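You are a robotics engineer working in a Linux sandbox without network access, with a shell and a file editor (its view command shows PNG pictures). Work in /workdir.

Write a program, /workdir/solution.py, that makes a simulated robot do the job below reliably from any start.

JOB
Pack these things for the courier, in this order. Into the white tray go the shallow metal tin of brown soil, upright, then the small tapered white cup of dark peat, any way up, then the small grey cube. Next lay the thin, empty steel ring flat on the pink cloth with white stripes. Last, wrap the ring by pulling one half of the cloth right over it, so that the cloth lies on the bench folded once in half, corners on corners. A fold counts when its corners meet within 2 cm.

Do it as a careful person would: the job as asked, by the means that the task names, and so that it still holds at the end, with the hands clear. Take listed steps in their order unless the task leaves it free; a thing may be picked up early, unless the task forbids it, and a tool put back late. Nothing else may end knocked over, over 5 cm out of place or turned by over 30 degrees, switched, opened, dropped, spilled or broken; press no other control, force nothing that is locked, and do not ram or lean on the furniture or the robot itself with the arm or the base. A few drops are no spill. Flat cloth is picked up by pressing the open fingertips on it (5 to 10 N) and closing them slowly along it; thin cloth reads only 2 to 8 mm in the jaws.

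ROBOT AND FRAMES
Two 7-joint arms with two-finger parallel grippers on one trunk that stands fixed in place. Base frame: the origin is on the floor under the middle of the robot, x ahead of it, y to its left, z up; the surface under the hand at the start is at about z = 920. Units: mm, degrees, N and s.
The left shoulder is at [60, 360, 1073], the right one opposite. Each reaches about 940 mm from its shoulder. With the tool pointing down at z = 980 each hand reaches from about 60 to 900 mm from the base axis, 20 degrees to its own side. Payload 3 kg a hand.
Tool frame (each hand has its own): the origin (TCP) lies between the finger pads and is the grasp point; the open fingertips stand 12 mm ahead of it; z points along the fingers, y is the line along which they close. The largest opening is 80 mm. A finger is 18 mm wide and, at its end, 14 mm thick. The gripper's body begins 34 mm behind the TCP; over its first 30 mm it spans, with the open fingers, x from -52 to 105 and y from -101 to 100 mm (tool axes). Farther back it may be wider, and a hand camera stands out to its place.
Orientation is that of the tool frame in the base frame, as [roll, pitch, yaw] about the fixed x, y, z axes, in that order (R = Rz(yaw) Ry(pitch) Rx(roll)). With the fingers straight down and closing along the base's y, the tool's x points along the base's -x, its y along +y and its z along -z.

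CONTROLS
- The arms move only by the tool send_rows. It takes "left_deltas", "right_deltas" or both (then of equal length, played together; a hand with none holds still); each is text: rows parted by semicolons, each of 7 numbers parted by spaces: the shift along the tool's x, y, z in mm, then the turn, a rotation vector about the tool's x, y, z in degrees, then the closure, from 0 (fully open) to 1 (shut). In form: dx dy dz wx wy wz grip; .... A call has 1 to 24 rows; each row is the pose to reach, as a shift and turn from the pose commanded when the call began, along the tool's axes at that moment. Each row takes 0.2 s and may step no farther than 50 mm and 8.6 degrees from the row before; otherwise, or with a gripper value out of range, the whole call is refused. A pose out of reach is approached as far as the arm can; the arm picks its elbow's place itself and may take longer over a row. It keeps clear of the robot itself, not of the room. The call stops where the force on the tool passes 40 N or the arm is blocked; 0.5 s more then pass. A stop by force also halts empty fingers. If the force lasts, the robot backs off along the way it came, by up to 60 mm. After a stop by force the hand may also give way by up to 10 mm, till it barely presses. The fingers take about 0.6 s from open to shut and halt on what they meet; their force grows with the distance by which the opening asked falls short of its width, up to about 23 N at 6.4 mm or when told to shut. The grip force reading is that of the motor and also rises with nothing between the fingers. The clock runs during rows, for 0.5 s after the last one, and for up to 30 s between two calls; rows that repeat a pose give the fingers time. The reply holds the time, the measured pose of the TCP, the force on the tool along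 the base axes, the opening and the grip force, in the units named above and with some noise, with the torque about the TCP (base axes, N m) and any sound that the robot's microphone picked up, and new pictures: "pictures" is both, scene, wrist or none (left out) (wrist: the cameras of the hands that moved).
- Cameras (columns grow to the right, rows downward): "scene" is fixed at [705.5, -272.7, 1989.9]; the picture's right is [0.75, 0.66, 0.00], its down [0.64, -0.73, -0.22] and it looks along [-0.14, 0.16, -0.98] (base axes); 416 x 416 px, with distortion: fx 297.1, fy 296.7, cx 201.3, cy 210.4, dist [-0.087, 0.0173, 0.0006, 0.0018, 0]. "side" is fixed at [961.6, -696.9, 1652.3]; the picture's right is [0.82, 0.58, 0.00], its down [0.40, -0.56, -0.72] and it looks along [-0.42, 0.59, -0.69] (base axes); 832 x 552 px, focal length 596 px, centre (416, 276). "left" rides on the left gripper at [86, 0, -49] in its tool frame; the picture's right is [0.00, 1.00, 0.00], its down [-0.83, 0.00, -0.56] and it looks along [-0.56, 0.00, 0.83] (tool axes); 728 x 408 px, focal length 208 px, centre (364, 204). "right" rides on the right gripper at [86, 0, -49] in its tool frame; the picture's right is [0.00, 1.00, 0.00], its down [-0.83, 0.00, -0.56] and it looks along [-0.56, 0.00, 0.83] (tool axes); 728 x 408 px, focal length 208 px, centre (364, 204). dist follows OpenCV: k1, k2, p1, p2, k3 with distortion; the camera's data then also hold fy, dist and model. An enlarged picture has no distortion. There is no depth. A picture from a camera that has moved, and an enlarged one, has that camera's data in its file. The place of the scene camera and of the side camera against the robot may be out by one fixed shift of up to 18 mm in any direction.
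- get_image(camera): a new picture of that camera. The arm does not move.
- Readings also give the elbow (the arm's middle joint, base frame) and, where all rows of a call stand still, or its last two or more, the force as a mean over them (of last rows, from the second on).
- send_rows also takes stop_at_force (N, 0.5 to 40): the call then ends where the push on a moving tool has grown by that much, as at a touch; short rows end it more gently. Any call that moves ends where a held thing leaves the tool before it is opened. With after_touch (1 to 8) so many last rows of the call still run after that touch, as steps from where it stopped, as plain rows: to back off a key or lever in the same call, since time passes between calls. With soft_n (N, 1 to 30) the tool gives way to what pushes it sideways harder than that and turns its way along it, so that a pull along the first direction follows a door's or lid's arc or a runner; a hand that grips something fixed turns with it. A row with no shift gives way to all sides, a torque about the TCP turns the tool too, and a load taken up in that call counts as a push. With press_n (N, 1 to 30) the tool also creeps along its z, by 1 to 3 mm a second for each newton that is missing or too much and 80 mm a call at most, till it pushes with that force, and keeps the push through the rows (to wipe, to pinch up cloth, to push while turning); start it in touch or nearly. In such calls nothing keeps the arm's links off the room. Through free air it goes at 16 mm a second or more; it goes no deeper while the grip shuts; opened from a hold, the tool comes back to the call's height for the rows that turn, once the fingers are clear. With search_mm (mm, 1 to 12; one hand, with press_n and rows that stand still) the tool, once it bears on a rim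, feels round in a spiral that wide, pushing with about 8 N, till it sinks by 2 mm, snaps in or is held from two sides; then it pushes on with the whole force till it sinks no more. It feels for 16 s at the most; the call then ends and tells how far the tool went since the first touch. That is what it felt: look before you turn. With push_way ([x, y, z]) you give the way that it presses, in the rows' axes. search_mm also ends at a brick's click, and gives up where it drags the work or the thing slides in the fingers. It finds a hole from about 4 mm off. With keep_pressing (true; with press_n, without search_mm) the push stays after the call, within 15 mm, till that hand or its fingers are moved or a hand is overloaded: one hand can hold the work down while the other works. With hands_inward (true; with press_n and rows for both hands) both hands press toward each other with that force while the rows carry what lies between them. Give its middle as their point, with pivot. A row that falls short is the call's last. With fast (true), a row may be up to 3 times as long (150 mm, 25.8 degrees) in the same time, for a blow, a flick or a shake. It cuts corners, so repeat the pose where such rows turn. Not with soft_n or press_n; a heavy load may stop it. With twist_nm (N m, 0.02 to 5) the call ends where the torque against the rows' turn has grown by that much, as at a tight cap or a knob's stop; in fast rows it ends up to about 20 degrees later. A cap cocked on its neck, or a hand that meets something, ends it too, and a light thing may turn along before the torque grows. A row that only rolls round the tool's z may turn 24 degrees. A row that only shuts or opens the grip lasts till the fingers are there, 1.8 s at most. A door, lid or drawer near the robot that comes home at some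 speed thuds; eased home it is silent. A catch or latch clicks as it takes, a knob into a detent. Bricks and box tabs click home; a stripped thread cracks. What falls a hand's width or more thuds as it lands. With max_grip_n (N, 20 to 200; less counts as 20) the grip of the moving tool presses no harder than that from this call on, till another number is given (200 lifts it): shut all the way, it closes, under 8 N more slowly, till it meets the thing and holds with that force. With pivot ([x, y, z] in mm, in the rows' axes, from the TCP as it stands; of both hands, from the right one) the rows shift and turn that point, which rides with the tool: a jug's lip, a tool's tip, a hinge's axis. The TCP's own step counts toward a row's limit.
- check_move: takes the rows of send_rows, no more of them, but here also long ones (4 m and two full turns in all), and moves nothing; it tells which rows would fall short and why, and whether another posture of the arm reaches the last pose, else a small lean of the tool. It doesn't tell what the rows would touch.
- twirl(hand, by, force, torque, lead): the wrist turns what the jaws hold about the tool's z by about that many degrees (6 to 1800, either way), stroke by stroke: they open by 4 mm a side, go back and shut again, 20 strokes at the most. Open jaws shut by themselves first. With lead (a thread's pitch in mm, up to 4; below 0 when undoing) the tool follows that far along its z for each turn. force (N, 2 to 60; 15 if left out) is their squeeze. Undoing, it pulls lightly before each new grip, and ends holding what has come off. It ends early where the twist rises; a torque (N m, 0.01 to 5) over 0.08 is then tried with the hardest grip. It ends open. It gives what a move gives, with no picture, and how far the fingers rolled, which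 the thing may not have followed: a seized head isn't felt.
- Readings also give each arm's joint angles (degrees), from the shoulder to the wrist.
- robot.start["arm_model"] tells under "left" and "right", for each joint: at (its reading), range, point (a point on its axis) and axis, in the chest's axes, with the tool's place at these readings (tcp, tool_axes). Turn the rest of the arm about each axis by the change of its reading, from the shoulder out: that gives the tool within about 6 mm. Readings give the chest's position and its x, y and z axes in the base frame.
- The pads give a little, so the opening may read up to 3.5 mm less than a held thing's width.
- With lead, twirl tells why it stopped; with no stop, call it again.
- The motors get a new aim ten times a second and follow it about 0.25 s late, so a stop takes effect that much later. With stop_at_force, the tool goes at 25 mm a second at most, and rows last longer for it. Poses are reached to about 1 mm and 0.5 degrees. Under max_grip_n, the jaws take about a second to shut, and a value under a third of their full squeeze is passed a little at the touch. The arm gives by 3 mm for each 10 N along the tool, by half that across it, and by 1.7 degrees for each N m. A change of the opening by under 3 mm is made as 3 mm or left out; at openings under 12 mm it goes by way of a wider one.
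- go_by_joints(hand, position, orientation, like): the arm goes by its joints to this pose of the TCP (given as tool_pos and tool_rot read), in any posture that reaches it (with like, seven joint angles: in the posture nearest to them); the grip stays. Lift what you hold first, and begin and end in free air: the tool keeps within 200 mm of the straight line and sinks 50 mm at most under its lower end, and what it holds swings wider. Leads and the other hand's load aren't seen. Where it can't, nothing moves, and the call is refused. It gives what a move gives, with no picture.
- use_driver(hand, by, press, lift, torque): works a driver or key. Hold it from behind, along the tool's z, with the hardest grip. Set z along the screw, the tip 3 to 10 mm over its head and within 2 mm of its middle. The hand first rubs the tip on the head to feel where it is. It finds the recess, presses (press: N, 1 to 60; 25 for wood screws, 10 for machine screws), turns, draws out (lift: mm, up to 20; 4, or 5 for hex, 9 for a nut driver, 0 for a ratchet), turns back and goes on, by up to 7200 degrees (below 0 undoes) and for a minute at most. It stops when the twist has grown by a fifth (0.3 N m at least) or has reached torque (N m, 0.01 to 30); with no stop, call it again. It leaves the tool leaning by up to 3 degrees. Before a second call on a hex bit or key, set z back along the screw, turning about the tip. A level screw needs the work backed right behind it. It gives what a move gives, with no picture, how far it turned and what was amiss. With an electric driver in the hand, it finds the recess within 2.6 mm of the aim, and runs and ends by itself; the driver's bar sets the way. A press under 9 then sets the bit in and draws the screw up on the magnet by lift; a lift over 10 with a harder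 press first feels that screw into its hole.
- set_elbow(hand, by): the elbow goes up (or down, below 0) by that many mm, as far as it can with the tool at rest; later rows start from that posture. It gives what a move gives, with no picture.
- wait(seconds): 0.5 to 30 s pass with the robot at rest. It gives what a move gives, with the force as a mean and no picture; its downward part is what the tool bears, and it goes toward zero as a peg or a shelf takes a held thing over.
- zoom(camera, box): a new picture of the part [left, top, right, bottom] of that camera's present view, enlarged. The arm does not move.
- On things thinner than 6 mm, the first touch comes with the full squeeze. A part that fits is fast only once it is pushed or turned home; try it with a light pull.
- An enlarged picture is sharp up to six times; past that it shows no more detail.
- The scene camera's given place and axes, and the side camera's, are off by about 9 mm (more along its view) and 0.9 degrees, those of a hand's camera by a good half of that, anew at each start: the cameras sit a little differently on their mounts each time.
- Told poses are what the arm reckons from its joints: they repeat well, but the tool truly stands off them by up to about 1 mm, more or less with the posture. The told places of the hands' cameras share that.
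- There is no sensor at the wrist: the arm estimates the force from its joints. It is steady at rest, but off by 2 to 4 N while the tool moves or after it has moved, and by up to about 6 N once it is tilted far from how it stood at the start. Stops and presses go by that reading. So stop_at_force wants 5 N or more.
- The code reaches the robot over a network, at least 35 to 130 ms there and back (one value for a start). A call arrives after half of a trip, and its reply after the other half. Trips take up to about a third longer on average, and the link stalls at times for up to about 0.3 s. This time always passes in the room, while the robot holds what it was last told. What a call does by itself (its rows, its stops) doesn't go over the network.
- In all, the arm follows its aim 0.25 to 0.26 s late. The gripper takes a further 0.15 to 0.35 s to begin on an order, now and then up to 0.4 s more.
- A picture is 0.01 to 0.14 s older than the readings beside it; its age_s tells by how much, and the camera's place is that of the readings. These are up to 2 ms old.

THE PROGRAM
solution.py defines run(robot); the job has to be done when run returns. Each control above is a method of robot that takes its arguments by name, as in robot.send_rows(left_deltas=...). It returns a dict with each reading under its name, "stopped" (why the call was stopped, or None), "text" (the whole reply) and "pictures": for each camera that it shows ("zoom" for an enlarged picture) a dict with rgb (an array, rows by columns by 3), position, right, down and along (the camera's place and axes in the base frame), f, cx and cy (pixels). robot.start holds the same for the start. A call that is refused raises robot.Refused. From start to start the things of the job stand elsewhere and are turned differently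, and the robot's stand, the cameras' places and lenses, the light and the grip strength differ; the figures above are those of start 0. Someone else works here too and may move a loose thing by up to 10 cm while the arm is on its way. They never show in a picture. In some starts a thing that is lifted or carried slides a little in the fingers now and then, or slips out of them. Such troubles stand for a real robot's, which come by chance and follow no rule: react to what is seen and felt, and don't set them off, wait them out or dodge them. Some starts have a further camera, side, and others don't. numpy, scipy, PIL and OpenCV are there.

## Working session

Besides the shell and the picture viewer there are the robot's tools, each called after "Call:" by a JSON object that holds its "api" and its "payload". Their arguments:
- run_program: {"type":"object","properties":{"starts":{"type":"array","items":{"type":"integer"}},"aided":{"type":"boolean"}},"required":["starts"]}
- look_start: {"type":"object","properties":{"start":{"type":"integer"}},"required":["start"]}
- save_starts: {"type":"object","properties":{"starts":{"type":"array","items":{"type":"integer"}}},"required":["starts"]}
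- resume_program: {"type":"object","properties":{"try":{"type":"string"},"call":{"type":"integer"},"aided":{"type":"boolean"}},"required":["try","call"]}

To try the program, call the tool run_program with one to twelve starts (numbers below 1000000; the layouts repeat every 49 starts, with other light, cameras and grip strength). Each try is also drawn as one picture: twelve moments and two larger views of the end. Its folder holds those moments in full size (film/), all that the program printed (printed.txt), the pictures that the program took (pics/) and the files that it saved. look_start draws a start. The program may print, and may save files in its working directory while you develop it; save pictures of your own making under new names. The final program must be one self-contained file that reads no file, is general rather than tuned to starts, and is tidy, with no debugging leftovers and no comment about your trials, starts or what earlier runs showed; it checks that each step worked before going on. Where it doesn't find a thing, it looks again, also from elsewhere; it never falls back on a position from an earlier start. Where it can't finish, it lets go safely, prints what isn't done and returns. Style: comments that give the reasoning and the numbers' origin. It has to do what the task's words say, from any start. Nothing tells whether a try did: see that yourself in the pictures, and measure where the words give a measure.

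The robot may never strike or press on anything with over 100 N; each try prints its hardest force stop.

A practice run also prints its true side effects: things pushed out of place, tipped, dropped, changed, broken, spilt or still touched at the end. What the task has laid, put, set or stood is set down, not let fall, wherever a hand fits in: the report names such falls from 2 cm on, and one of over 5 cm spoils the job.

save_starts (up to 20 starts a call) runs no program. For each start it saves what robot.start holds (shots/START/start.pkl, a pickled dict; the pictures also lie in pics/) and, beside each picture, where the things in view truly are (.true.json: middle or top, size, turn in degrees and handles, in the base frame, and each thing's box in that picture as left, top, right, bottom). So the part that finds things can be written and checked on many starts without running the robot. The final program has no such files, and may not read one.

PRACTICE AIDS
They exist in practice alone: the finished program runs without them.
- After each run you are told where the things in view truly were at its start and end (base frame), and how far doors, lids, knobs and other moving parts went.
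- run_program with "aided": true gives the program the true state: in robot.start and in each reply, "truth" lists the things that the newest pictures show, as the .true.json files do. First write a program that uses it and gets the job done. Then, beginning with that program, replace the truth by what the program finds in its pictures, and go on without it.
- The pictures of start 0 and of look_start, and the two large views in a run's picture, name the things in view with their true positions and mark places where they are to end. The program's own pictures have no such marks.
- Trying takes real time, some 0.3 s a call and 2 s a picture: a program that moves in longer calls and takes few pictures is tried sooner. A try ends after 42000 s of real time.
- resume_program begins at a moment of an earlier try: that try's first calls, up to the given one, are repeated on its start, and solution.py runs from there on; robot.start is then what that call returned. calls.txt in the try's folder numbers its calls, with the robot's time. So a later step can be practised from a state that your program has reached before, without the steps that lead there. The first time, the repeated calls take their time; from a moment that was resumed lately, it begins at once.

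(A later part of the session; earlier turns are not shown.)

```bash
cd /workdir && sed -n 330,760p solution.py
```

```text
        return np.minimum(self.sharpness(points), 1.5) ** 2

    def plan(self, sheet):
        """The picture redrawn on the sheet, and which of the sheet's cells it shows."""
        place, frame = self.frame()
        warp = self.lens @ frame.T @ np.c_[sheet.cell * np.eye(3)[:, :2], sheet.origin - place]
        size, back = (sheet.count, sheet.count), cv2.WARP_INVERSE_MAP
        rgb = self.rgb
        crowding = self.sharpness(np.r_[sheet.middle, sheet.z]) * sheet.cell
        if crowding > 1.5:  # several pixels to a cell: thin rims would break up
            rgb = cv2.GaussianBlur(rgb, (0, 0), 0.4 * crowding)
        image = cv2.warpPerspective(rgb, warp, size, flags=back | cv2.INTER_CUBIC,
                                    borderMode=cv2.BORDER_REPLICATE)
        shown = cv2.warpPerspective(self.open, warp, size, flags=back | cv2.INTER_NEAREST) > 0
        cells = np.arange(sheet.count)
        return image, shown & (warp[2, 0] * cells + warp[2, 1] * cells[:, None] + warp[2, 2] > 0)


class Sheet:
    """A level square of cells at height z; columns run along x, rows along y."""

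    def __init__(self, middle, half, z, cell):
        self.middle, self.z, self.cell = np.array(middle[:2], float), z, cell
        self.count = 2 * int(half / cell) + 1
        self.origin = np.r_[self.middle - self.count // 2 * cell, z]

    def place(self, cells):
        """Places of cells that are given as (column, row)."""
        return self.origin[:2] + np.asarray(cells) * self.cell

    def cells(self, places):
        """The rows and the columns of the cells that are nearest to these places."""
        cells = ((places[..., :2] - self.origin[:2]) / self.cell).round().astype(int).clip(0, self.count - 1)
        return cells[..., 1], cells[..., 0]

    def points(self):
        """All the cells' places, with their height."""
        places = self.place(np.indices((self.count, self.count)).T)
        return np.dstack([places, np.full(places.shape[:2], self.z)])

    def places(self, mask):
        return self.place(np.argwhere(mask)[:, ::-1])

    def disc(self, width):
        cells = 2 * int(width / self.cell / 2) + 1
        return cv2.getStructuringElement(cv2.MORPH_ELLIPSE, (cells, cells))

    def grown(self, mask, by):
        return cv2.dilate(mask.astype(np.uint8), self.disc(2 * by)) > 0

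    def shrunk(self, mask, by):
        return ~self.grown(~mask, by)


def largest(mask):
    count, labels, stats, _ = cv2.connectedComponentsWithStats(mask.astype(np.uint8))
    return labels == 1 + stats[1:, cv2.CC_STAT_AREA].argmax() if count > 1 else mask


class Colours:
    """Colour classes of a balanced picture. They go by ratios, as the exposure varies widely.

    red and blue are the excesses over green, as shares of the red channel. The cloth's pink
    has 0.2 to 0.4 and about 0.1, the soil 0.14 to 0.24 and about -0.1, the peat under 0.12.
    """

    def __init__(self, image):
        r, g, b = image.astype(np.float32).transpose(2, 0, 1)
        red, blue = (r - g) / (r + 5), (b - g) / (r + 5)
        self.grey = (r + g + b) / 3
        self.pink = (red > 0.1) & (blue > 0.03) & (blue < 1.3 * red) & (r > 80)
        self.brown = (red > 0.115) & (red < 0.33) & (blue < -0.03) & (r > 35)
        self.blue = (b > 1.2 * r) & (b > 1.1 * g) & (b > 50)
        self.neutral = (abs(red) < 0.1) & (abs(blue + 0.01) < 0.1)
        self.warm = (r > 1.5 * b) & (red > 0.18) & (r > 90)  # wood and red rubber

    def inside(self, kind):
        """Where the picture has the colour of what lies within this kind's top outline."""
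        if kind is TIN or kind is LEANING_TIN:
            return self.brown
        if kind is CUP:
            return (self.grey < 135) & ~self.blue & ~self.warm
        if kind.upset:  # the tin's metal mirrors the room
            return ~self.pink & ~self.blue & ~self.brown & (self.grey > 60)
        if kind is RING:  # empty: it shows the bench or the cloth
            return ~self.brown & ~self.blue
        return self.neutral & (self.grey > (70 if kind is CUBE else 120))


def blur(image, sigma):
    return cv2.GaussianBlur(image, (0, 0), sigma)


def slopes(image):
    return cv2.Sobel(image, -1, 1, 0, scale=1 / 8), cv2.Sobel(image, -1, 0, 1, scale=1 / 8)


# ---------------------------------------------------------------- calibration


def cloth_edges(view, middle):
    """Edges on and round the cloth: their rays, their normals, and which are its outline."""
    sheet = Sheet(middle, 260, CLOTH_TOP, 1.0)
    image, shown = view.plan(sheet)
    pink = sheet.shrunk(Colours(image).pink & shown, 4)
    green = blur(image[..., 1].astype(np.float32), 1.6)  # tells pink from both white and black
    gx, gy = slopes(green)
    # Edges of at least 2.5 to 5 grey levels a millimetre; the weave has less.
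    edges = cv2.Canny((64 * gx).astype(np.int16), (64 * gy).astype(np.int16), 160, 320, L2gradient=True)
    edges = (edges > 0) & sheet.grown(pink, 15) & sheet.shrunk(shown, 4)
    if edges.sum() < 300 or not pink.any():
        return None
    normals = np.c_[gx[edges], gy[edges]]
    outer = cv2.erode(green, sheet.disc(11))[edges] < 0.6 * np.median(green[pink])
    place, frame = view.frame()
    points = np.c_[sheet.places(edges), np.full(len(normals), sheet.z)]
    return (points - place) @ frame, normals / norm(normals)[:, None], outer


def calibrate(views, middle):
    """Set the cameras' mounts so that the cloth's edges fall together in all views.

    Returns whether they do: over half of them then have a partner within 3 mm.
    """
    cameras = list({id(view.camera): view.camera for view in views}.values())
    seen = [(view, *edges) for view in views if (edges := cloth_edges(view, middle))]
    if len(seen) < 4:
        return False
    # One more unknown for each view: how far bright parts bloom into dark ones.
    doubt = np.concatenate([camera.doubt for camera in cameras] + [np.ones(len(seen))])
    x = np.zeros(len(doubt))

    def landing(view, rays, mount):
        place, frame = view.frame(mount)
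        way = rays @ frame.T
        return place[:2] + way[:, :2] * (CLOTH_TOP - place[2]) / way[:, 2:]

    for gate in (70, 50, 35, 25, 16, 10, 6, 4, 3, 3):
        sets = []
        for k, (view, rays, normals, outer) in enumerate(seen):
            if gate > 20:  # the stripes repeat every 60 mm: leave them out till the fit is near
                rays, normals = rays[outer], normals[outer]
            first, bloom = 6 * cameras.index(view.camera), 6 * len(cameras) + k
            mount = x[first:first + 6]
            points = landing(view, rays, mount)
            rates = np.zeros((len(points), 2, len(x)))
            for i, step in enumerate(np.eye(6) * 0.01):
                rates[..., first + i] = (landing(view, rays, mount + step) - points) / 0.01
            rates[..., bloom] = normals
            points += x[bloom] * normals
            sets.append((points, normals, rates, cKDTree(np.c_[points, 2 * gate * normals])))
        matrix, pull, shares = np.diag(doubt ** -2.0), -x / doubt ** 2, []
        for (pa, na, ra, ta), (pb, nb, rb, tb) in itertools.permutations(sets, 2):
            far, b = tb.query(ta.data[::6], distance_upper_bound=gate)
            a, b = 6 * np.flatnonzero(np.isfinite(far)), b[np.isfinite(far)]
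            normals = (na[a] + nb[b]) / 2
            misses = ((pa[a] - pb[b]) * normals).sum(1)
            rates = np.einsum("ij,ijk->ik", normals, ra[a] - rb[b])
            weights = 1 / (gate ** 2 + 9 * misses ** 2)
            matrix += rates.T @ (rates * weights[:, None])
            pull -= rates.T @ (misses * weights)
            shares.append(6 * len(a) / max(1, min(len(pa), len(pb))))
        x += np.linalg.solve(matrix, pull)
    if np.mean(shares) < 0.5:
        return False
    for i, camera in enumerate(cameras):
        camera.mount = x[6 * i:6 * i + 6]
    for view in views:
        view.mask()
    return True


# ---------------------------------------------------------------- finding things


def edge_field(grey, cell):
    """Edge directions as (cos, sin) of the doubled angle, of length near 1 on any clear edge.

    Doubling makes both flanks of a thin rim count alike, on a dark bench as in a glare.
    """
    gx, gy = slopes(blur(np.log(grey + 25), 0.7))
    size = np.hypot(gx, gy) + 1e-6
    width = max(0.7, 1.3 / cell)
    field = blur(np.dstack([(gx * gx - gy * gy) / size, 2 * gx * gy / size]), width)
    peak = cv2.dilate(blur(size, width), np.ones((2 * int(2 * width) + 1,) * 2, np.uint8))
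    return field / (peak + 0.012 * cell)[..., None]  # 1.2 % a millimetre is grain, not an edge


def match(kind, views, middle, reach, cell, yaws, foot):
    """How well the kind's top fits at each place within reach: sheet, scores and best yaws."""
    margin = int(np.hypot(*kind.half) / cell) + 3
    sheet = Sheet(middle, reach + margin * cell, foot + kind.height, cell)
    weights = [view.weight(np.r_[sheet.middle, sheet.z]) for view in views]
    if reach > 200:  # no view is the best all over the bench
        weights = np.ones(len(views))
    sums = np.zeros((sheet.count, sheet.count, 4), np.float32)
    for view, weight in zip(views, weights):
        image, shown = view.plan(sheet)
        if shown.any():
            colours = Colours(image)
            shown &= ~sheet.shrunk(colours.blue, 3 + cell)  # the rail hides what is behind it
            layers = [edge_field(colours.grey, cell), colours.inside(kind), shown]
            sums += np.float32(weight) * shown[..., None] * np.dstack(layers)
    means = sums / (sums[..., 3:] + np.float32(0.05 * max(weights) + 1e-9))
    size = 2 * margin + 1
    cells = (np.indices((size, size)).T - margin) * cell
    scores = []
    for yaw in yaws:
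        model = Thing(kind, np.zeros(2), yaw)
        points, normals = model.outline(kind.rim, cell / 2)
        line = np.zeros((2, size, size), np.float32)
        column, row = np.round(points / cell + margin).astype(int).T
        for layer, values in zip(line, heading(2 * normals).T):
            np.add.at(layer, (row, column), values / len(points))
        core = (model.beside(cells) < -8).astype(np.float32)
        *edges, coloured, shown = (cv2.matchTemplate(means[..., i].copy(), kernel, cv2.TM_CCORR)
                                   for i, kernel in enumerate([*line, core / core.sum(), core / core.sum()]))
        # Most of what shows of the inside has to be of the right colour; half of a tray may be filled.
        colour = coloured / np.maximum(shown, 0.4) / (0.5 if kind is TRAY else 0.7)
        scores.append(sum(edges) * np.minimum(colour, 1))
    origin = sheet.place([margin, margin])
    return origin, np.max(scores, 0), np.asarray(yaws)[np.argmax(scores, 0)]


def match_lying(kind, views, sheet, tries):
    """How well a lying thing fits at each [x, y, yaw, slope]. Its outline differs from view to view."""
    (length, radius), taper = kind.half, kind.taper
    # The arcs of its two ends, its two sides and then its back: x is along its axis, z toward the camera.
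    arc, x = heading(np.linspace(20, 160, 8)), np.linspace(-length, length, 6)[1:-1]
    points = np.vstack([np.c_[np.full(8, end), (radius + taper * end) * arc] for end in (-length, length)]
                       + [np.c_[x, side * (radius + taper * x), 0 * x] for side in (-1, 1)])
    tangents = np.vstack([np.c_[np.zeros(8), -arc[:, 1], arc[:, 0]]] * 2
                         + [np.tile([1, side * taper, 0], (4, 1)) for side in (-1, 1)])
    back = np.vstack([np.c_[np.full(4, end / 2), radius * arc[2:6]] for end in (-length, length)])
    if kind is LEANING_TIN:  # its soil shows from above, and tells more
        back = np.c_[np.full(8, length), radius / 2 * heading(np.arange(0, 360, 45))]
    middles = np.c_[tries[:, :2], np.full(len(tries), sheet.z)]
    level, up = heading(tries[:, 3]).T
    along = np.c_[level[:, None] * heading(tries[:, 2]), up]
    edges, coloured, weights = 0, 0, 0.1
    for view in sorted(views, key=lambda view: -view.weight(middles).mean())[:5]:
        image, shown = view.plan(sheet)
        colours, eye, weight = Colours(image), view.frame()[0], view.weight(middles)
        aside = np.cross(eye - middles, along)
        aside /= norm(aside)[:, None]
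        frames = np.stack([along, aside, np.cross(along, aside)], 1)
        rays = [middles[:, None] - eye + part @ frames for part in (points, points + tangents, back)]
        first, second, third = (eye[:2] + ray[..., :2] * (sheet.z - eye[2]) / ray[..., 2:] for ray in rays)
        field = (edge_field(colours.grey, sheet.cell) * shown[..., None])[sheet.cells(first)]
        edges += weight * (field * heading(2 * bearing(second - first) + 180)).sum(-1).mean(1)
        coloured += weight * (colours.inside(kind) & shown)[sheet.cells(third)].mean(1)
        weights += weight * shown[sheet.cells(first)].mean(1)
    # A plain edge has one flank where a bright rim has two; 1.15 puts their scores on one scale.
    return 1.15 * edges / weights * np.minimum(coloured / weights / 0.8, 1)


def soil_ahead(tin, view):
    """The lying tin, turned so that its x is the open end, by the colour of the end that faces the camera."""
    yaw = tin.yaw + 180 * ((view.frame()[0][:2] - tin.xy) @ heading(tin.yaw) < 0)
    # The upper half of that end: the lower one may be hidden by what the tin has rolled against.
    face = Sheet(tin.xy + tin.kind.half[0] * heading(yaw), 4, tin.foot + 0.75 * tin.kind.height, 1.0)
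    r, g, b = view.plan(face)[0].mean((0, 1))
    # In soil each channel is 6 to 15 % over the next; the metal base mirrors grey, pink or blue.
    return replace(tin, yaw=yaw + 180 * (min(r - g, g - b) < 0.025 * (r + 5)))


def spot_lying(kind, views, middle, reach, others):
    """The best match for a lying thing: all places and turns are tried, then the best more finely."""
    span = np.arange(-reach, reach + 1, 5)
    tries = grid(middle[0] + span, middle[1] + span, np.arange(0, kind.period, 15), kind.slopes)
    for other in others:
        tries = tries[other.gap(np.c_[tries[:, :2], np.full(len(tries), BENCH)]) > 8]
        if kind is LEANING_TIN and other.kind is TRAY:  # the rim then lies 15 to 28 mm behind its middle
            tries = tries[abs(other.beside(tries[:, :2] - 21 * heading(tries[:, 2]))) < 8]
    if not len(tries):
        return Thing(kind, middle)
    for cell, kept, step in ((3.0, 100, 2.0), (1.5, 20, 1.0), (1.0, 1, 0.0)):
        scores = match_lying(kind, views, Sheet(middle, reach + 70, BENCH + 2 + kind.half[1], cell), tries)
        best = tries[np.argsort(-scores)[:kept]]
        tries = (best[:, None] + step * grid((-1, 0, 1), (-1, 0, 1), (-3, 0, 3), (-2, 0, 2))).reshape(-1, 4)
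    return Thing(kind, best[0, :2], best[0, 2], score=scores.max())


def spot(kind, views, middle, reach, others, foot=BENCH):
    """The best match for a kind near a place and apart from the others: coarsely, then finely."""
    others = [other for other in others if other.kind != kind]
    if kind.lying:
        return spot_lying(kind, views, middle, reach, others)
    others = [other for other in others if TRAY not in (kind, other.kind)]
    cell = 3.0 if kind is TRAY else 2.0
    step = np.degrees(1.6 * cell / np.hypot(*kind.half))  # moves the corners by 1.6 cells
    origin, scores, yaws = match(kind, views, middle, reach, cell, np.arange(0, kind.period or 1, step), foot)
    places = origin + cell * np.indices(scores.shape).T
    for other in others:
        scores[other.beside(places) < kind.half[1] - 10] = 0
    peaks = np.argwhere((scores == cv2.dilate(scores, np.ones((11, 11), np.uint8))) & (scores > 0.5 * scores.max()))
    best = Thing(kind, np.array(middle[:2], float))
    for row, column in sorted(peaks, key=lambda peak: -scores[tuple(peak)])[:4]:
        near = yaws[row, column] + step * np.linspace(-1, 1, 9) if kind.period else [0.0]
        corner, fine, fine_yaws = match(kind, views, places[row, column], 5, 0.7, near, foot)
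        if fine.max() > best.score:
            top = np.argwhere(fine > 0.95 * fine.max()).mean(0)
            best = Thing(kind, corner + 0.7 * top[::-1], fine_yaws.flat[fine.argmax()], foot, float(fine.max()))
    return best


def agreed(views, sheet, test):
    """For each cell: in how many views it passes the test, and how many show it."""
    passed, seen = np.zeros((2, sheet.count, sheet.count), int)
    for view in views:
        image, shown = view.plan(sheet)
        passed += test(Colours(image)) & shown
        seen += shown
    return passed, seen


def cloth_patch(views, sheet):
    """The cells that the cloth covers, by the vote of the views, and the cells that they show."""
    votes = np.zeros((sheet.count, sheet.count))
    seen = np.zeros(votes.shape, bool)
    for view in views:
        image, shown = view.plan(sheet)
        colours = Colours(image)
        pink = sheet.grown(sheet.shrunk(colours.pink & shown, 4), 4)
        if pink.any():
            # The stripes, one of them along an edge, are about 12 mm wide; white that is over
            # 20 mm wide is a glare or the tray.
            white = (colours.grey > 0.65 * np.median(colours.grey[pink])) & ~pink
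            white &= ~sheet.grown(sheet.shrunk(white, 10), 12) & sheet.grown(pink, 15)
            votes += view.weight(sheet.points()) * shown * np.where(pink | white, 1, -1)
            seen |= shown
    patch = sheet.shrunk(sheet.grown(votes > 0, 3), 3)
    return largest(sheet.grown(sheet.shrunk(patch, 2), 2)), seen


def farthest(places, way):
    """The place that lies farthest along this way."""
    reach = places @ way / norm(way)
    return places[reach > reach.max() - 2].mean(0)


def pinkness(views, sheet):
    """For each cell: 1 where the views show pink, -1 where they show something else, 0 if unseen."""
    votes = total = 0
    for view in views:
        image, shown = view.plan(sheet)
        weight = view.weight(sheet.points()) * shown
        votes, total = votes + weight * np.where(Colours(image).pink, 1, -1), total + weight
    return (votes / (total + 0.02)).astype(np.float32)


def pink_body(views, sheet):
    """The cells that the views show pink, without specks, and with the stripes between them."""
    pink = sheet.grown(sheet.shrunk(pinkness(views, sheet) > 0, 3), 3)
    return largest(sheet.shrunk(sheet.grown(pink, 12), 12))


def pink_corners(views, middle, half=340, cell=1.5):
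    """The four corners of the cloth's pink, anticlockwise; None if no cloth is seen."""
    sheet = Sheet(middle, half, CLOTH_TOP, cell)
    places = sheet.places(pink_body(views, sheet))
    if len(places) * cell ** 2 < 130 * 130:  # more than a pink card
        return None
    yaw = cv2.minAreaRect(places.astype(np.float32))[2]
    return np.array([farthest(places, heading(yaw + 45 + 90 * i)) for i in range(4)])


def cloth_corner(views, near, outward):
    """The cloth's corner that points this way, within 40 mm of a place; None if it isn't seen."""
    sheet = Sheet(near, 80, CLOTH_TOP, 1.0)
    patch, seen = cloth_patch(views, sheet)
    if patch.any():
        corner = farthest(sheet.places(patch), outward)
        if norm(corner - near) < 40 and not (norm(sheet.places(~seen) - corner) < 6).any():
            return corner
    return None


def pink_reach(views, place, way, width):
    """How far the pink reaches beyond a place, along a strip of this width; None if there is none."""
    sheet = Sheet(place, 70, CLOTH_TOP, 1.0)
    beyond, aside = ((sheet.places(pink_body(views, sheet)) - place) @ spin(bearing(way))).T
    beyond = beyond[abs(aside) < width / 2]
    return beyond[beyond > beyond.max() - 2].mean() if len(beyond) else None


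class Cloth:
    """The cloth as it lay open: its corners, and its pink pattern, which no glare can add to."""
    SEARCH = 30  # half of the stripes' spacing

    def __init__(self, views, near):
        self.pink = pink_corners(views, near)
        if self.pink is None:
            raise Trouble("the cloth is not to be seen")
        self.sheet = sheet = Sheet(self.pink.mean(0), 330, CLOTH_TOP, 1.0)
        self.pattern = pinkness(views, sheet)
        # A white stripe may run along an edge. Its median width is taken, as a glare spoils parts of it.
        hem = sheet.places(cloth_patch(views, sheet)[0] & ~pink_body(views, sheet))
        self.corners = self.pink.copy()
        for ends in ([0, 1], [1, 2], [2, 3], [3, 0]):
            a, b = self.pink[ends]
            outward, along = ((hem - a) @ spin(bearing(b - a) - 90)).T
            counts = np.histogram(along[abs(outward) < 25], 10, (0, norm(b - a)))[0]
            self.corners[ends] += np.median(counts) / (norm(b - a) / 10) * heading(bearing(b - a) - 90)
        self.middle = self.corners.mean(0)
        self.sides = norm(self.corners - np.roll(self.corners, 1, 0))

    def bulge(self, views, place, outward):
        """The edges are wavy: how far the one that should pass through this place lies beyond it."""
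        reach = pink_reach(views, place, outward, 18)  # the width of a finger
        hem = ((self.corners - self.pink) @ outward).max()
        return 0.0 if reach is None else np.clip(reach + hem, -12, 12)

    def shift(self, views, place, half=60):
        """How far the cloth round this place has moved since; None if that can't be told."""
        now = pinkness(views, Sheet(place, half, CLOTH_TOP, 1.0))
        size = len(now) + 2 * self.SEARCH
        then = cv2.getRectSubPix(self.pattern, (size, size), tuple(map(float, place - self.sheet.origin[:2])))
        scores = cv2.matchTemplate(then, now, cv2.TM_CCORR) / (abs(now).sum() + 1)
        best = self.SEARCH - np.argwhere(scores > scores.max() - 0.01)[:, ::-1]
        # A score of 0.7 is 85 % of the cells alike. With an edge out of sight the peak is a long ridge.
        clear = scores.max() > 0.7 and np.ptp(best, axis=0).max() < 15 and abs(best).max() < self.SEARCH
        return best.mean(0) if clear else None


def find_clutter(views, known):
    """Bags, bungs and the like (up to 30 mm high), and wooden things (the stamp: 80 mm)."""
    def patch(height, test):
        sheet = Sheet(AREA_MIDDLE, AREA_HALF, BENCH + height, 4.0)
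        passed, seen = agreed(views, sheet, test)
        apart = np.all([near(sheet.points() - [0, 0, height]) > 25 for near in known], 0)
```

Call:
{"api": "run_program", "payload": {"starts": [870,871,872,882,883,884,885,886,887,888,889,891]}}

```text
start 870: the program ran to its end; ended at 151 s after 104 calls; force stops 0; side effects: none; picture: runs/045_start870/film.png
truly, at the start (base frame, mm): wet soil tin middle [443.0, 220.0, 934.0], turned -90.0 degrees; sample tray middle [613.0, 180.0, 935.0], turned -90.0 degrees; peat crucible middle [410.0, 146.0, 940.0], turned 121.0 degrees; test mortar cube middle [471.0, 290.0, 945.0], turned -90.0 degrees; specimen ring middle [860.0, -58.0, 930.0], turned -88.0 degrees; dish cloth middle [561.0, -121.0, 921.0], its own corners [[405.0, 38.0, 921.0], [403.0, -265.0, 921.0], [707.0, -273.0, 921.0], [709.0, 29.0, 921.0]], 100% lying open; island right side top [650.0, -50.0, 920.0], turned -90.0 degrees; rubber bung middle [773.0, 240.0, 934.0], turned -90.0 degrees
truly, at the end (base frame, mm): wet soil tin middle [578.0, 167.0, 938.0], turned -150.0 degrees; sample tray middle [613.0, 180.0, 935.0], turned -90.0 degrees; peat crucible middle [644.0, 154.0, 944.0], turned 152.0 degrees; test mortar cube middle [624.0, 229.0, 949.0], turned -90.0 degrees; specimen ring middle [523.0, -117.0, 931.0], turned -87.0 degrees; dish cloth middle [491.0, -120.0, 925.0], its own corners [[419.0, 37.0, 921.0], [416.0, -266.0, 921.0], [413.0, -266.0, 927.0], [423.0, 32.0, 924.0]], 51% lying open; island right side top [650.0, -50.0, 920.0], turned -90.0 degrees; rubber bung middle [773.0, 240.0, 934.0], turned -90.0 degrees; red clay sample bag middle [920.0, 180.0, 929.0]
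truly, parts that move: core cabinet left drawer slides from 0 (shut) to 360 (open) mm: 0 at the start, 0 to 0 on the way, 0 at the end; core cabinet right drawer slides from 0 (shut) to 360 (open) mm: 0 at the start, 0 to 0 on the way, 0 at the end
Done: finding the things.
Done: the tin into the tray.
Done: the cup into the tray.
Done: the cube into the tray.
Done: the ring onto the cloth.
Done: the fold over the ring.
Done: the last look at the tray.

start 871: the program ran to its end; ended at 157 s after 107 calls; force stops 0; side effects: none; picture: runs/045_start871/film.png
truly, at the start (base frame, mm): wet soil tin middle [527.0, 152.0, 934.0], turned -54.0 degrees; sample tray middle [779.0, 41.0, 935.0], turned -135.0 degrees; peat crucible middle [684.0, 166.0, 940.0], turned 95.0 degrees; test mortar cube middle [668.0, 278.0, 945.0], turned 4.0 degrees; specimen ring middle [621.0, -339.0, 930.0], turned 99.0 degrees; dish cloth middle [523.0, -129.0, 921.0], its own corners [[525.0, 94.0, 921.0], [310.0, -119.0, 921.0], [519.0, -339.0, 921.0], [734.0, -127.0, 921.0]], 100% lying open; island right side top [636.0, -141.0, 920.0], turned -135.0 degrees; rubber stamp middle [820.0, -424.0, 959.0], turned -45.0 degrees
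truly, at the end (base frame, mm): wet soil tin middle [746.0, 57.0, 938.0], turned -69.0 degrees; sample tray middle [779.0, 41.0, 935.0], turned -135.0 degrees; peat crucible middle [784.0, 1.0, 944.0], turned -69.0 degrees; test mortar cube middle [816.0, 74.0, 949.0], turned -146.0 degrees; specimen ring middle [498.0, -149.0, 931.0], turned 101.0 degrees; dish cloth middle [477.0, -174.0, 925.0], its own corners [[313.0, -115.0, 921.0], [319.0, -113.0, 921.0], [529.0, -331.0, 921.0], [524.0, -327.0, 924.0]], 50% lying open; island right side top [636.0, -141.0, 920.0], turned -135.0 degrees; rubber bung middle [935.0, -30.0, 934.0], turned -135.0 degrees
Done: finding the things.
Done: the tin into the tray.
Done: the cup into the tray.
Done: the cube into the tray.
Done: the ring onto the cloth.
Done: the fold over the ring.
Done: the last look at the tray.

start 872: the program ran to its end; ended at 161 s after 104 calls; force stops 0; side effects: none; picture: runs/045_start872/film.png
truly, at the start (base frame, mm): wet soil tin middle [469.0, 110.0, 934.0], turned -46.0 degrees; sample tray middle [656.0, 144.0, 935.0], turned 2.0 degrees; peat crucible middle [416.0, -156.0, 940.0], turned 75.0 degrees; test mortar cube middle [492.0, 202.0, 945.0], turned 3.0 degrees; specimen ring middle [826.0, -34.0, 930.0], turned 66.0 degrees; dish cloth middle [611.0, -171.0, 921.0], its own corners [[455.0, -13.0, 921.0], [453.0, -315.0, 921.0], [757.0, -324.0, 921.0], [759.0, -21.0, 921.0]], 100% lying open; island right side top [700.0, -100.0, 920.0], turned -90.0 degrees; rubber bung middle [817.0, 190.0, 934.0], turned -90.0 degrees
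truly, at the end (base frame, mm): wet soil tin middle [647.0, 111.0, 938.0], turned -166.0 degrees; sample tray middle [656.0, 144.0, 935.0], turned 2.0 degrees; peat crucible middle [630.0, 175.0, 944.0], turned 135.0 degrees; test mortar cube middle [707.0, 160.0, 949.0], turned 2.0 degrees; specimen ring middle [574.0, -167.0, 931.0], turned 67.0 degrees; dish cloth middle [540.0, -168.0, 925.0], its own corners [[469.0, -11.0, 921.0], [464.0, -314.0, 921.0], [457.0, -310.0, 928.0], [476.0, -14.0, 924.0]], 51% lying open; island right side top [700.0, -100.0, 920.0], turned -90.0 degrees; rubber bung middle [817.0, 190.0, 934.0], turned -90.0 degrees; red clay sample bag middle [970.0, 130.0, 929.0]
truly, parts that move: core cabinet left drawer slides from 0 (shut) to 360 (open) mm: 0 at the start, 0 to 0 on the way, 0 at the end; core cabinet right drawer slides from 0 (shut) to 360 (open) mm: 0 at the start, 0 to 0 on the way, 0 at the end
Done: finding the things.
Done: the tin into the tray.
Done: the cup into the tray.
Done: the cube into the tray.
Done: the ring onto the cloth.
Done: the fold over the ring.
Done: the last look at the tray.

start 882: the program ran to its end; ended at 164 s after 104 calls; force stops 0; side effects: none; picture: runs/045_start882/film.png
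truly, at the start (base frame, mm): wet soil tin middle [763.0, 356.0, 934.0], turned -86.0 degrees; sample tray middle [783.0, 69.0, 935.0], turned 133.0 degrees; peat crucible middle [462.0, 81.0, 940.0], turned 17.0 degrees; test mortar cube middle [701.0, 192.0, 945.0], turned 165.0 degrees; specimen ring middle [659.0, -435.0, 930.0], turned -85.0 degrees; dish cloth middle [523.0, -129.0, 921.0], its own corners [[525.0, 94.0, 921.0], [310.0, -119.0, 921.0], [519.0, -339.0, 921.0], [734.0, -127.0, 921.0]], 100% lying open; island right side top [636.0, -141.0, 920.0], turned -135.0 degrees
truly, at the end (base frame, mm): wet soil tin middle [748.0, 54.0, 938.0], turned 5.0 degrees; sample tray middle [783.0, 69.0, 935.0], turned 133.0 degrees; peat crucible middle [788.0, 109.0, 944.0], turned 91.0 degrees; test mortar cube middle [823.0, 39.0, 949.0], turned 135.0 degrees; specimen ring middle [499.0, -147.0, 931.0], turned -84.0 degrees; dish cloth middle [479.0, -171.0, 925.0], its own corners [[317.0, -108.0, 925.0], [320.0, -113.0, 921.0], [530.0, -330.0, 921.0], [527.0, -322.0, 925.0]], 52% lying open; island right side top [636.0, -141.0, 920.0], turned -135.0 degrees; rubber bung middle [920.0, -15.0, 934.0], turned -135.0 degrees
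Done: finding the things.
Done: the tin into the tray.
Done: the cup into the tray.
Done: the cube into the tray.
Done: the ring onto the cloth.
Done: the fold over the ring.
Done: the last look at the tray.

start 883: the program ran to its end; ended at 146 s after 104 calls; force stops 0; side effects: none; picture: runs/045_start883/film.png
truly, at the start (base frame, mm): wet soil tin middle [386.0, 203.0, 934.0], turned 9.0 degrees; sample tray middle [569.0, 159.0, 935.0], turned 4.0 degrees; peat crucible middle [416.0, 130.0, 940.0], turned 168.0 degrees; test mortar cube middle [422.0, 290.0, 945.0], turned -90.0 degrees; specimen ring middle [817.0, 20.0, 930.0], turned -51.0 degrees; dish cloth middle [511.0, -121.0, 921.0], its own corners [[355.0, 37.0, 921.0], [353.0, -265.0, 921.0], [657.0, -274.0, 921.0], [659.0, 29.0, 921.0]], 100% lying open; island right side top [600.0, -50.0, 920.0], turned -90.0 degrees; rubber bung middle [725.0, 240.0, 934.0], turned -90.0 degrees
truly, at the end (base frame, mm): wet soil tin middle [567.0, 124.0, 938.0], turned 9.0 degrees; sample tray middle [569.0, 159.0, 935.0], turned 4.0 degrees; peat crucible middle [540.0, 191.0, 944.0], turned 122.0 degrees; test mortar cube middle [615.0, 183.0, 949.0], turned -166.0 degrees; specimen ring middle [542.0, -119.0, 931.0], turned -50.0 degrees; dish cloth middle [573.0, -122.0, 925.0], its own corners [[655.0, 25.0, 925.0], [639.0, -270.0, 925.0], [646.0, -270.0, 921.0], [646.0, 31.0, 921.0]], 52% lying open; island right side top [600.0, -50.0, 920.0], turned -90.0 degrees; rubber bung middle [725.0, 240.0, 934.0], turned -90.0 degrees; red clay sample bag middle [870.0, 180.0, 929.0]
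truly, parts that move: core cabinet left drawer slides from 0 (shut) to 360 (open) mm: 0 at the start, 0 to 0 on the way, 0 at the end; core cabinet right drawer slides from 0 (shut) to 360 (open) mm: 0 at the start, 0 to 0 on the way, 0 at the end
Done: finding the things.
Done: the tin into the tray.
Done: the cup into the tray.
Done: the cube into the tray.
Done: the ring onto the cloth.
Done: the fold over the ring.
Done: the last look at the tray.

start 884: the program ran to its end; ended at 162 s after 110 calls; force stops 0; side effects: none; picture: runs/045_start884/film.png
truly, at the start (base frame, mm): wet soil tin middle [383.0, 345.0, 934.0], turned -64.0 degrees; sample tray middle [600.0, 225.0, 935.0], turned 91.0 degrees; peat crucible middle [445.0, 141.0, 940.0], turned -140.0 degrees; test mortar cube middle [394.0, 232.0, 945.0], turned 12.0 degrees; specimen ring middle [849.0, -76.0, 930.0], turned -35.0 degrees; dish cloth middle [561.0, -71.0, 921.0], its own corners [[405.0, 87.0, 921.0], [403.0, -215.0, 921.0], [707.0, -224.0, 921.0], [709.0, 79.0, 921.0]], 100% lying open; island right side top [650.0, 0.0, 920.0], turned -90.0 degrees; rubber bung middle [777.0, 290.0, 934.0], turned -90.0 degrees; rubber stamp middle [980.0, -70.0, 959.0], turned 0.0 degrees
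truly, at the end (base frame, mm): wet soil tin middle [563.0, 220.0, 938.0], turned -106.0 degrees; sample tray middle [600.0, 225.0, 935.0], turned 91.0 degrees; peat crucible middle [630.0, 200.0, 944.0], turned -124.0 degrees; test mortar cube middle [618.0, 275.0, 949.0], turned -93.0 degrees; specimen ring middle [523.0, -68.0, 931.0], turned -34.0 degrees; dish cloth middle [490.0, -71.0, 925.0], its own corners [[418.0, 87.0, 921.0], [415.0, -216.0, 921.0], [411.0, -215.0, 929.0], [424.0, 83.0, 924.0]], 51% lying open; island right side top [650.0, 0.0, 920.0], turned -90.0 degrees; rubber bung middle [777.0, 290.0, 934.0], turned -90.0 degrees; red clay sample bag middle [920.0, 230.0, 929.0]
truly, parts that move: core cabinet left drawer slides from 0 (shut) to 360 (open) mm: 0 at the start, 0 to 0 on the way, 0 at the end; core cabinet right drawer slides from 0 (shut) to 360 (open) mm: 0 at the start, 0 to 0 on the way, 0 at the end
Done: finding the things.
Done: the tin into the tray.
Done: the cup into the tray.
Done: the cube into the tray.
Done: the ring onto the cloth.
Done: the fold over the ring.
Done: the last look at the tray.

start 885: the program ran to its end; ended at 144 s after 104 calls; force stops 0; side effects: none; picture: runs/045_start885/film.png
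truly, at the start (base frame, mm): wet soil tin middle [355.0, 73.0, 934.0], turned 78.0 degrees; sample tray middle [579.0, 181.0, 935.0], turned -177.0 degrees; peat crucible middle [333.0, 209.0, 940.0], turned 0.0 degrees; test mortar cube middle [488.0, 39.0, 945.0], turned -164.0 degrees; specimen ring middle [711.0, -220.0, 930.0], turned -103.0 degrees; dish cloth middle [511.0, -171.0, 921.0], its own corners [[355.0, -13.0, 921.0], [353.0, -315.0, 921.0], [657.0, -324.0, 921.0], [659.0, -21.0, 921.0]], 100% lying open; island right side top [600.0, -100.0, 920.0], turned -90.0 degrees; rubber bung middle [740.0, 190.0, 934.0], turned -90.0 degrees; rubber stamp middle [930.0, -170.0, 959.0], turned 0.0 degrees; red clay sample bag middle [870.0, 130.0, 929.0]
truly, at the end (base frame, mm): wet soil tin middle [565.0, 145.0, 938.0], turned 48.0 degrees; sample tray middle [579.0, 181.0, 935.0], turned -177.0 degrees; peat crucible middle [550.0, 212.0, 944.0], turned -30.0 degrees; test mortar cube middle [625.0, 194.0, 949.0], turned -88.0 degrees; specimen ring middle [540.0, -169.0, 931.0], turned -103.0 degrees; dish cloth middle [571.0, -172.0, 925.0], its own corners [[650.0, -22.0, 924.0], [638.0, -319.0, 923.0], [643.0, -321.0, 921.0], [646.0, -20.0, 921.0]], 52% lying open; island right side top [600.0, -100.0, 920.0], turned -90.0 degrees; rubber bung middle [740.0, 190.0, 934.0], turned -90.0 degrees; red clay sample bag middle [870.0, 130.0, 929.0]
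truly, parts that move: core cabinet left drawer slides from 0 (shut) to 360 (open) mm: 0 at the start, 0 to 0 on the way, 0 at the end; core cabinet right drawer slides from 0 (shut) to 360 (open) mm: 0 at the start, 0 to 0 on the way, 0 at the end
Done: finding the things.
Done: the tin into the tray.
Done: the cup into the tray.
Done: the cube into the tray.
Done: the ring onto the cloth.
Done: the fold over the ring.
Done: the last look at the tray.

start 886: the program ran to its end; ended at 182 s after 123 calls; force stops 0; side effects: none; picture: runs/045_start886/film.png
truly, at the start (base frame, mm): wet soil tin middle [771.0, 296.0, 934.0], turned -168.0 degrees; sample tray middle [779.0, 22.0, 935.0], turned -137.0 degrees; peat crucible middle [656.0, -61.0, 940.0], turned 126.0 degrees; test mortar cube middle [653.0, 192.0, 945.0], turned -163.0 degrees; specimen ring middle [618.0, -486.0, 930.0], turned 2.0 degrees; dish cloth middle [523.0, -199.0, 921.0], its own corners [[525.0, 23.0, 921.0], [310.0, -190.0, 921.0], [519.0, -410.0, 921.0], [734.0, -198.0, 921.0]], 100% lying open; island right side top [636.0, -212.0, 920.0], turned -135.0 degrees
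truly, at the end (base frame, mm): wet soil tin middle [746.0, 39.0, 938.0], turned -155.0 degrees; sample tray middle [779.0, 22.0, 935.0], turned -137.0 degrees; peat crucible middle [785.0, -21.0, 944.0], turned -113.0 degrees; test mortar cube middle [815.0, 59.0, 949.0], turned 32.0 degrees; specimen ring middle [500.0, -220.0, 931.0], turned 11.0 degrees; dish cloth middle [478.0, -243.0, 925.0], its own corners [[318.0, -180.0, 926.0], [319.0, -183.0, 921.0], [527.0, -402.0, 921.0], [525.0, -394.0, 925.0]], 52% lying open; island right side top [636.0, -212.0, 920.0], turned -135.0 degrees; rubber bung middle [936.0, -101.0, 934.0], turned -135.0 degrees
truly, parts that move: core cabinet right drawer slides from 0 (shut) to 360 (open) mm: 0 at the start, 0 to 0 on the way, 0 at the end
Done: finding the things.
Trying again: a move was cut short (stopped in row 6 (left hand): the held thing left the tool; the commanded pose is now the measured one).
Done: the tin into the tray.
Done: the cup into the tray.
Done: the cube into the tray.
Done: the ring onto the cloth.
Done: the fold over the ring.
Done: the last look at the tray.

start 887: the program ran to its end; ended at 145 s after 104 calls; force stops 0; side effects: none; picture: runs/045_start887/film.png
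truly, at the start (base frame, mm): wet soil tin middle [435.0, 191.0, 934.0], turned 81.0 degrees; sample tray middle [605.0, 225.0, 935.0], turned -177.0 degrees; peat crucible middle [359.0, 47.0, 940.0], turned 7.0 degrees; test mortar cube middle [424.0, 267.0, 945.0], turned -11.0 degrees; specimen ring middle [767.0, 125.0, 930.0], turned -51.0 degrees; dish cloth middle [561.0, -121.0, 921.0], its own corners [[405.0, 37.0, 921.0], [403.0, -265.0, 921.0], [707.0, -274.0, 921.0], [709.0, 29.0, 921.0]], 100% lying open; island right side top [650.0, -50.0, 920.0], turned -90.0 degrees; rubber stamp middle [980.0, -120.0, 959.0], turned 0.0 degrees; rubber bung middle [783.0, 240.0, 934.0], turned -90.0 degrees
truly, at the end (base frame, mm): wet soil tin middle [595.0, 190.0, 938.0], turned 97.0 degrees; sample tray middle [605.0, 225.0, 935.0], turned -177.0 degrees; peat crucible middle [577.0, 256.0, 944.0], turned -7.0 degrees; test mortar cube middle [654.0, 240.0, 949.0], turned -85.0 degrees; specimen ring middle [524.0, -119.0, 931.0], turned -58.0 degrees; dish cloth middle [491.0, -119.0, 925.0], its own corners [[420.0, 39.0, 921.0], [415.0, -264.0, 921.0], [412.0, -263.0, 925.0], [425.0, 34.0, 924.0]], 51% lying open; island right side top [650.0, -50.0, 920.0], turned -90.0 degrees; rubber bung middle [783.0, 240.0, 934.0], turned -90.0 degrees; red clay sample bag middle [920.0, 180.0, 929.0]
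truly, parts that move: core cabinet left drawer slides from 0 (shut) to 360 (open) mm: 0 at the start, 0 to 0 on the way, 0 at the end; core cabinet right drawer slides from 0 (shut) to 360 (open) mm: 0 at the start, 0 to 0 on the way, 0 at the end
Done: finding the things.
Done: the tin into the tray.
Done: the cup into the tray.
Done: the cube into the tray.
Done: the ring onto the cloth.
Done: the fold over the ring.
Done: the last look at the tray.

start 888: the program ran to its end; ended at 150 s after 105 calls; force stops 0; side effects: none; picture: runs/045_start888/film.png
truly, at the start (base frame, mm): wet soil tin middle [341.0, 278.0, 934.0], turned 123.0 degrees; sample tray middle [575.0, 180.0, 935.0], turned -90.0 degrees; peat crucible middle [321.0, 138.0, 940.0], turned 116.0 degrees; test mortar cube middle [431.0, 116.0, 945.0], turned -66.0 degrees; specimen ring middle [814.0, -5.0, 930.0], turned 180.0 degrees; dish cloth middle [511.0, -121.0, 921.0], its own corners [[355.0, 37.0, 921.0], [353.0, -265.0, 921.0], [657.0, -274.0, 921.0], [659.0, 29.0, 921.0]], 100% lying open; island right side top [600.0, -50.0, 920.0], turned -90.0 degrees; rubber bung middle [735.0, 240.0, 934.0], turned -90.0 degrees; rubber stamp middle [930.0, -120.0, 959.0], turned 0.0 degrees
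truly, at the end (base frame, mm): wet soil tin middle [542.0, 165.0, 938.0], turned 108.0 degrees; sample tray middle [575.0, 180.0, 935.0], turned -90.0 degrees; peat crucible middle [605.0, 154.0, 944.0], turned 145.0 degrees; test mortar cube middle [589.0, 228.0, 949.0], turned 175.0 degrees; specimen ring middle [539.0, -120.0, 931.0], turned 176.0 degrees; dish cloth middle [571.0, -121.0, 925.0], its own corners [[648.0, 30.0, 923.0], [641.0, -267.0, 924.0], [645.0, -270.0, 921.0], [645.0, 31.0, 921.0]], 52% lying open; island right side top [600.0, -50.0, 920.0], turned -90.0 degrees; rubber bung middle [735.0, 240.0, 934.0], turned -90.0 degrees; red clay sample bag middle [870.0, 180.0, 929.0]
truly, parts that move: core cabinet left drawer slides from 0 (shut) to 360 (open) mm: 0 at the start, 0 to 0 on the way, 0 at the end; core cabinet right drawer slides from 0 (shut) to 360 (open) mm: 0 at the start, 0 to 0 on the way, 0 at the end
Done: finding the things.
Done: the tin into the tray.
Done: the cup into the tray.
Done: the cube into the tray.
Done: the ring onto the cloth.
Done: the fold over the ring.
Done: the last look at the tray.

start 889: the program ran to its end; ended at 145 s after 105 calls; force stops 0; side effects: none; picture: runs/045_start889/film.png
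truly, at the start (base frame, mm): wet soil tin middle [370.0, 146.0, 934.0], turned 5.0 degrees; sample tray middle [565.0, 207.0, 935.0], turned -84.0 degrees; peat crucible middle [322.0, 54.0, 940.0], turned 109.0 degrees; test mortar cube middle [415.0, 290.0, 945.0], turned -90.0 degrees; specimen ring middle [821.0, -251.0, 930.0], turned -172.0 degrees; dish cloth middle [511.0, -121.0, 921.0], its own corners [[355.0, 37.0, 921.0], [353.0, -265.0, 921.0], [657.0, -274.0, 921.0], [659.0, 29.0, 921.0]], 100% lying open; island right side top [600.0, -50.0, 920.0], turned -90.0 degrees; rubber bung middle [718.0, 240.0, 934.0], turned -90.0 degrees; rubber stamp middle [930.0, -120.0, 959.0], turned 0.0 degrees
truly, at the end (base frame, mm): wet soil tin middle [531.0, 198.0, 938.0], turned -10.0 degrees; sample tray middle [565.0, 207.0, 935.0], turned -84.0 degrees; peat crucible middle [602.0, 185.0, 944.0], turned 154.0 degrees; test mortar cube middle [583.0, 251.0, 949.0], turned 65.0 degrees; specimen ring middle [541.0, -119.0, 931.0], turned -172.0 degrees; dish cloth middle [573.0, -121.0, 925.0], its own corners [[652.0, 30.0, 924.0], [641.0, -268.0, 923.0], [646.0, -270.0, 921.0], [647.0, 31.0, 921.0]], 52% lying open; island right side top [600.0, -50.0, 920.0], turned -90.0 degrees; rubber bung middle [718.0, 240.0, 934.0], turned -90.0 degrees; red clay sample bag middle [870.0, 180.0, 929.0]
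truly, parts that move: core cabinet left drawer slides from 0 (shut) to 360 (open) mm: 0 at the start, 0 to 0 on the way, 0 at the end; core cabinet right drawer slides from 0 (shut) to 360 (open) mm: 0 at the start, 0 to 0 on the way, 0 at the end
Done: finding the things.
Done: the tin into the tray.
Done: the cup into the tray.
Done: the cube into the tray.
Done: the ring onto the cloth.
Done: the fold over the ring.
Done: the last look at the tray.

start 891: the program ran to its end; ended at 150 s after 104 calls; force stops 0; side effects: none; picture: runs/045_start891/film.png
truly, at the start (base frame, mm): wet soil tin middle [386.0, 245.0, 934.0], turned 62.0 degrees; sample tray middle [632.0, 190.0, 935.0], turned 171.0 degrees; peat crucible middle [381.0, 94.0, 940.0], turned -166.0 degrees; test mortar cube middle [486.0, 290.0, 945.0], turned -90.0 degrees; specimen ring middle [873.0, -73.0, 930.0], turned 34.0 degrees; dish cloth middle [561.0, -121.0, 921.0], its own corners [[405.0, 37.0, 921.0], [403.0, -265.0, 921.0], [707.0, -274.0, 921.0], [709.0, 29.0, 921.0]], 100% lying open; island right side top [650.0, -50.0, 920.0], turned -90.0 degrees; rubber bung middle [789.0, 240.0, 934.0], turned -90.0 degrees; red clay sample bag middle [920.0, 180.0, 929.0]
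truly, at the end (base frame, mm): wet soil tin middle [613.0, 157.0, 938.0], turned 109.0 degrees; sample tray middle [632.0, 190.0, 935.0], turned 171.0 degrees; peat crucible middle [611.0, 227.0, 944.0], turned 149.0 degrees; test mortar cube middle [681.0, 195.0, 949.0], turned 0.0 degrees; specimen ring middle [525.0, -119.0, 931.0], turned 32.0 degrees; dish cloth middle [492.0, -121.0, 925.0], its own corners [[419.0, 37.0, 921.0], [416.0, -266.0, 921.0], [414.0, -266.0, 927.0], [426.0, 32.0, 924.0]], 51% lying open; island right side top [650.0, -50.0, 920.0], turned -90.0 degrees; rubber bung middle [789.0, 240.0, 934.0], turned -90.0 degrees; red clay sample bag middle [920.0, 180.0, 929.0]
truly, parts that move: core cabinet left drawer slides from 0 (shut) to 360 (open) mm: 0 at the start, 0 to 0 on the way, 0 at the end; core cabinet right drawer slides from 0 (shut) to 360 (open) mm: 0 at the start, 0 to 0 on the way, 0 at the end
Done: finding the things.
Done: the tin into the tray.
Done: the cup into the tray.
Done: the cube into the tray.
Done: the ring onto the cloth.
Done: the fold over the ring.
Done: the last look at the tray.
```

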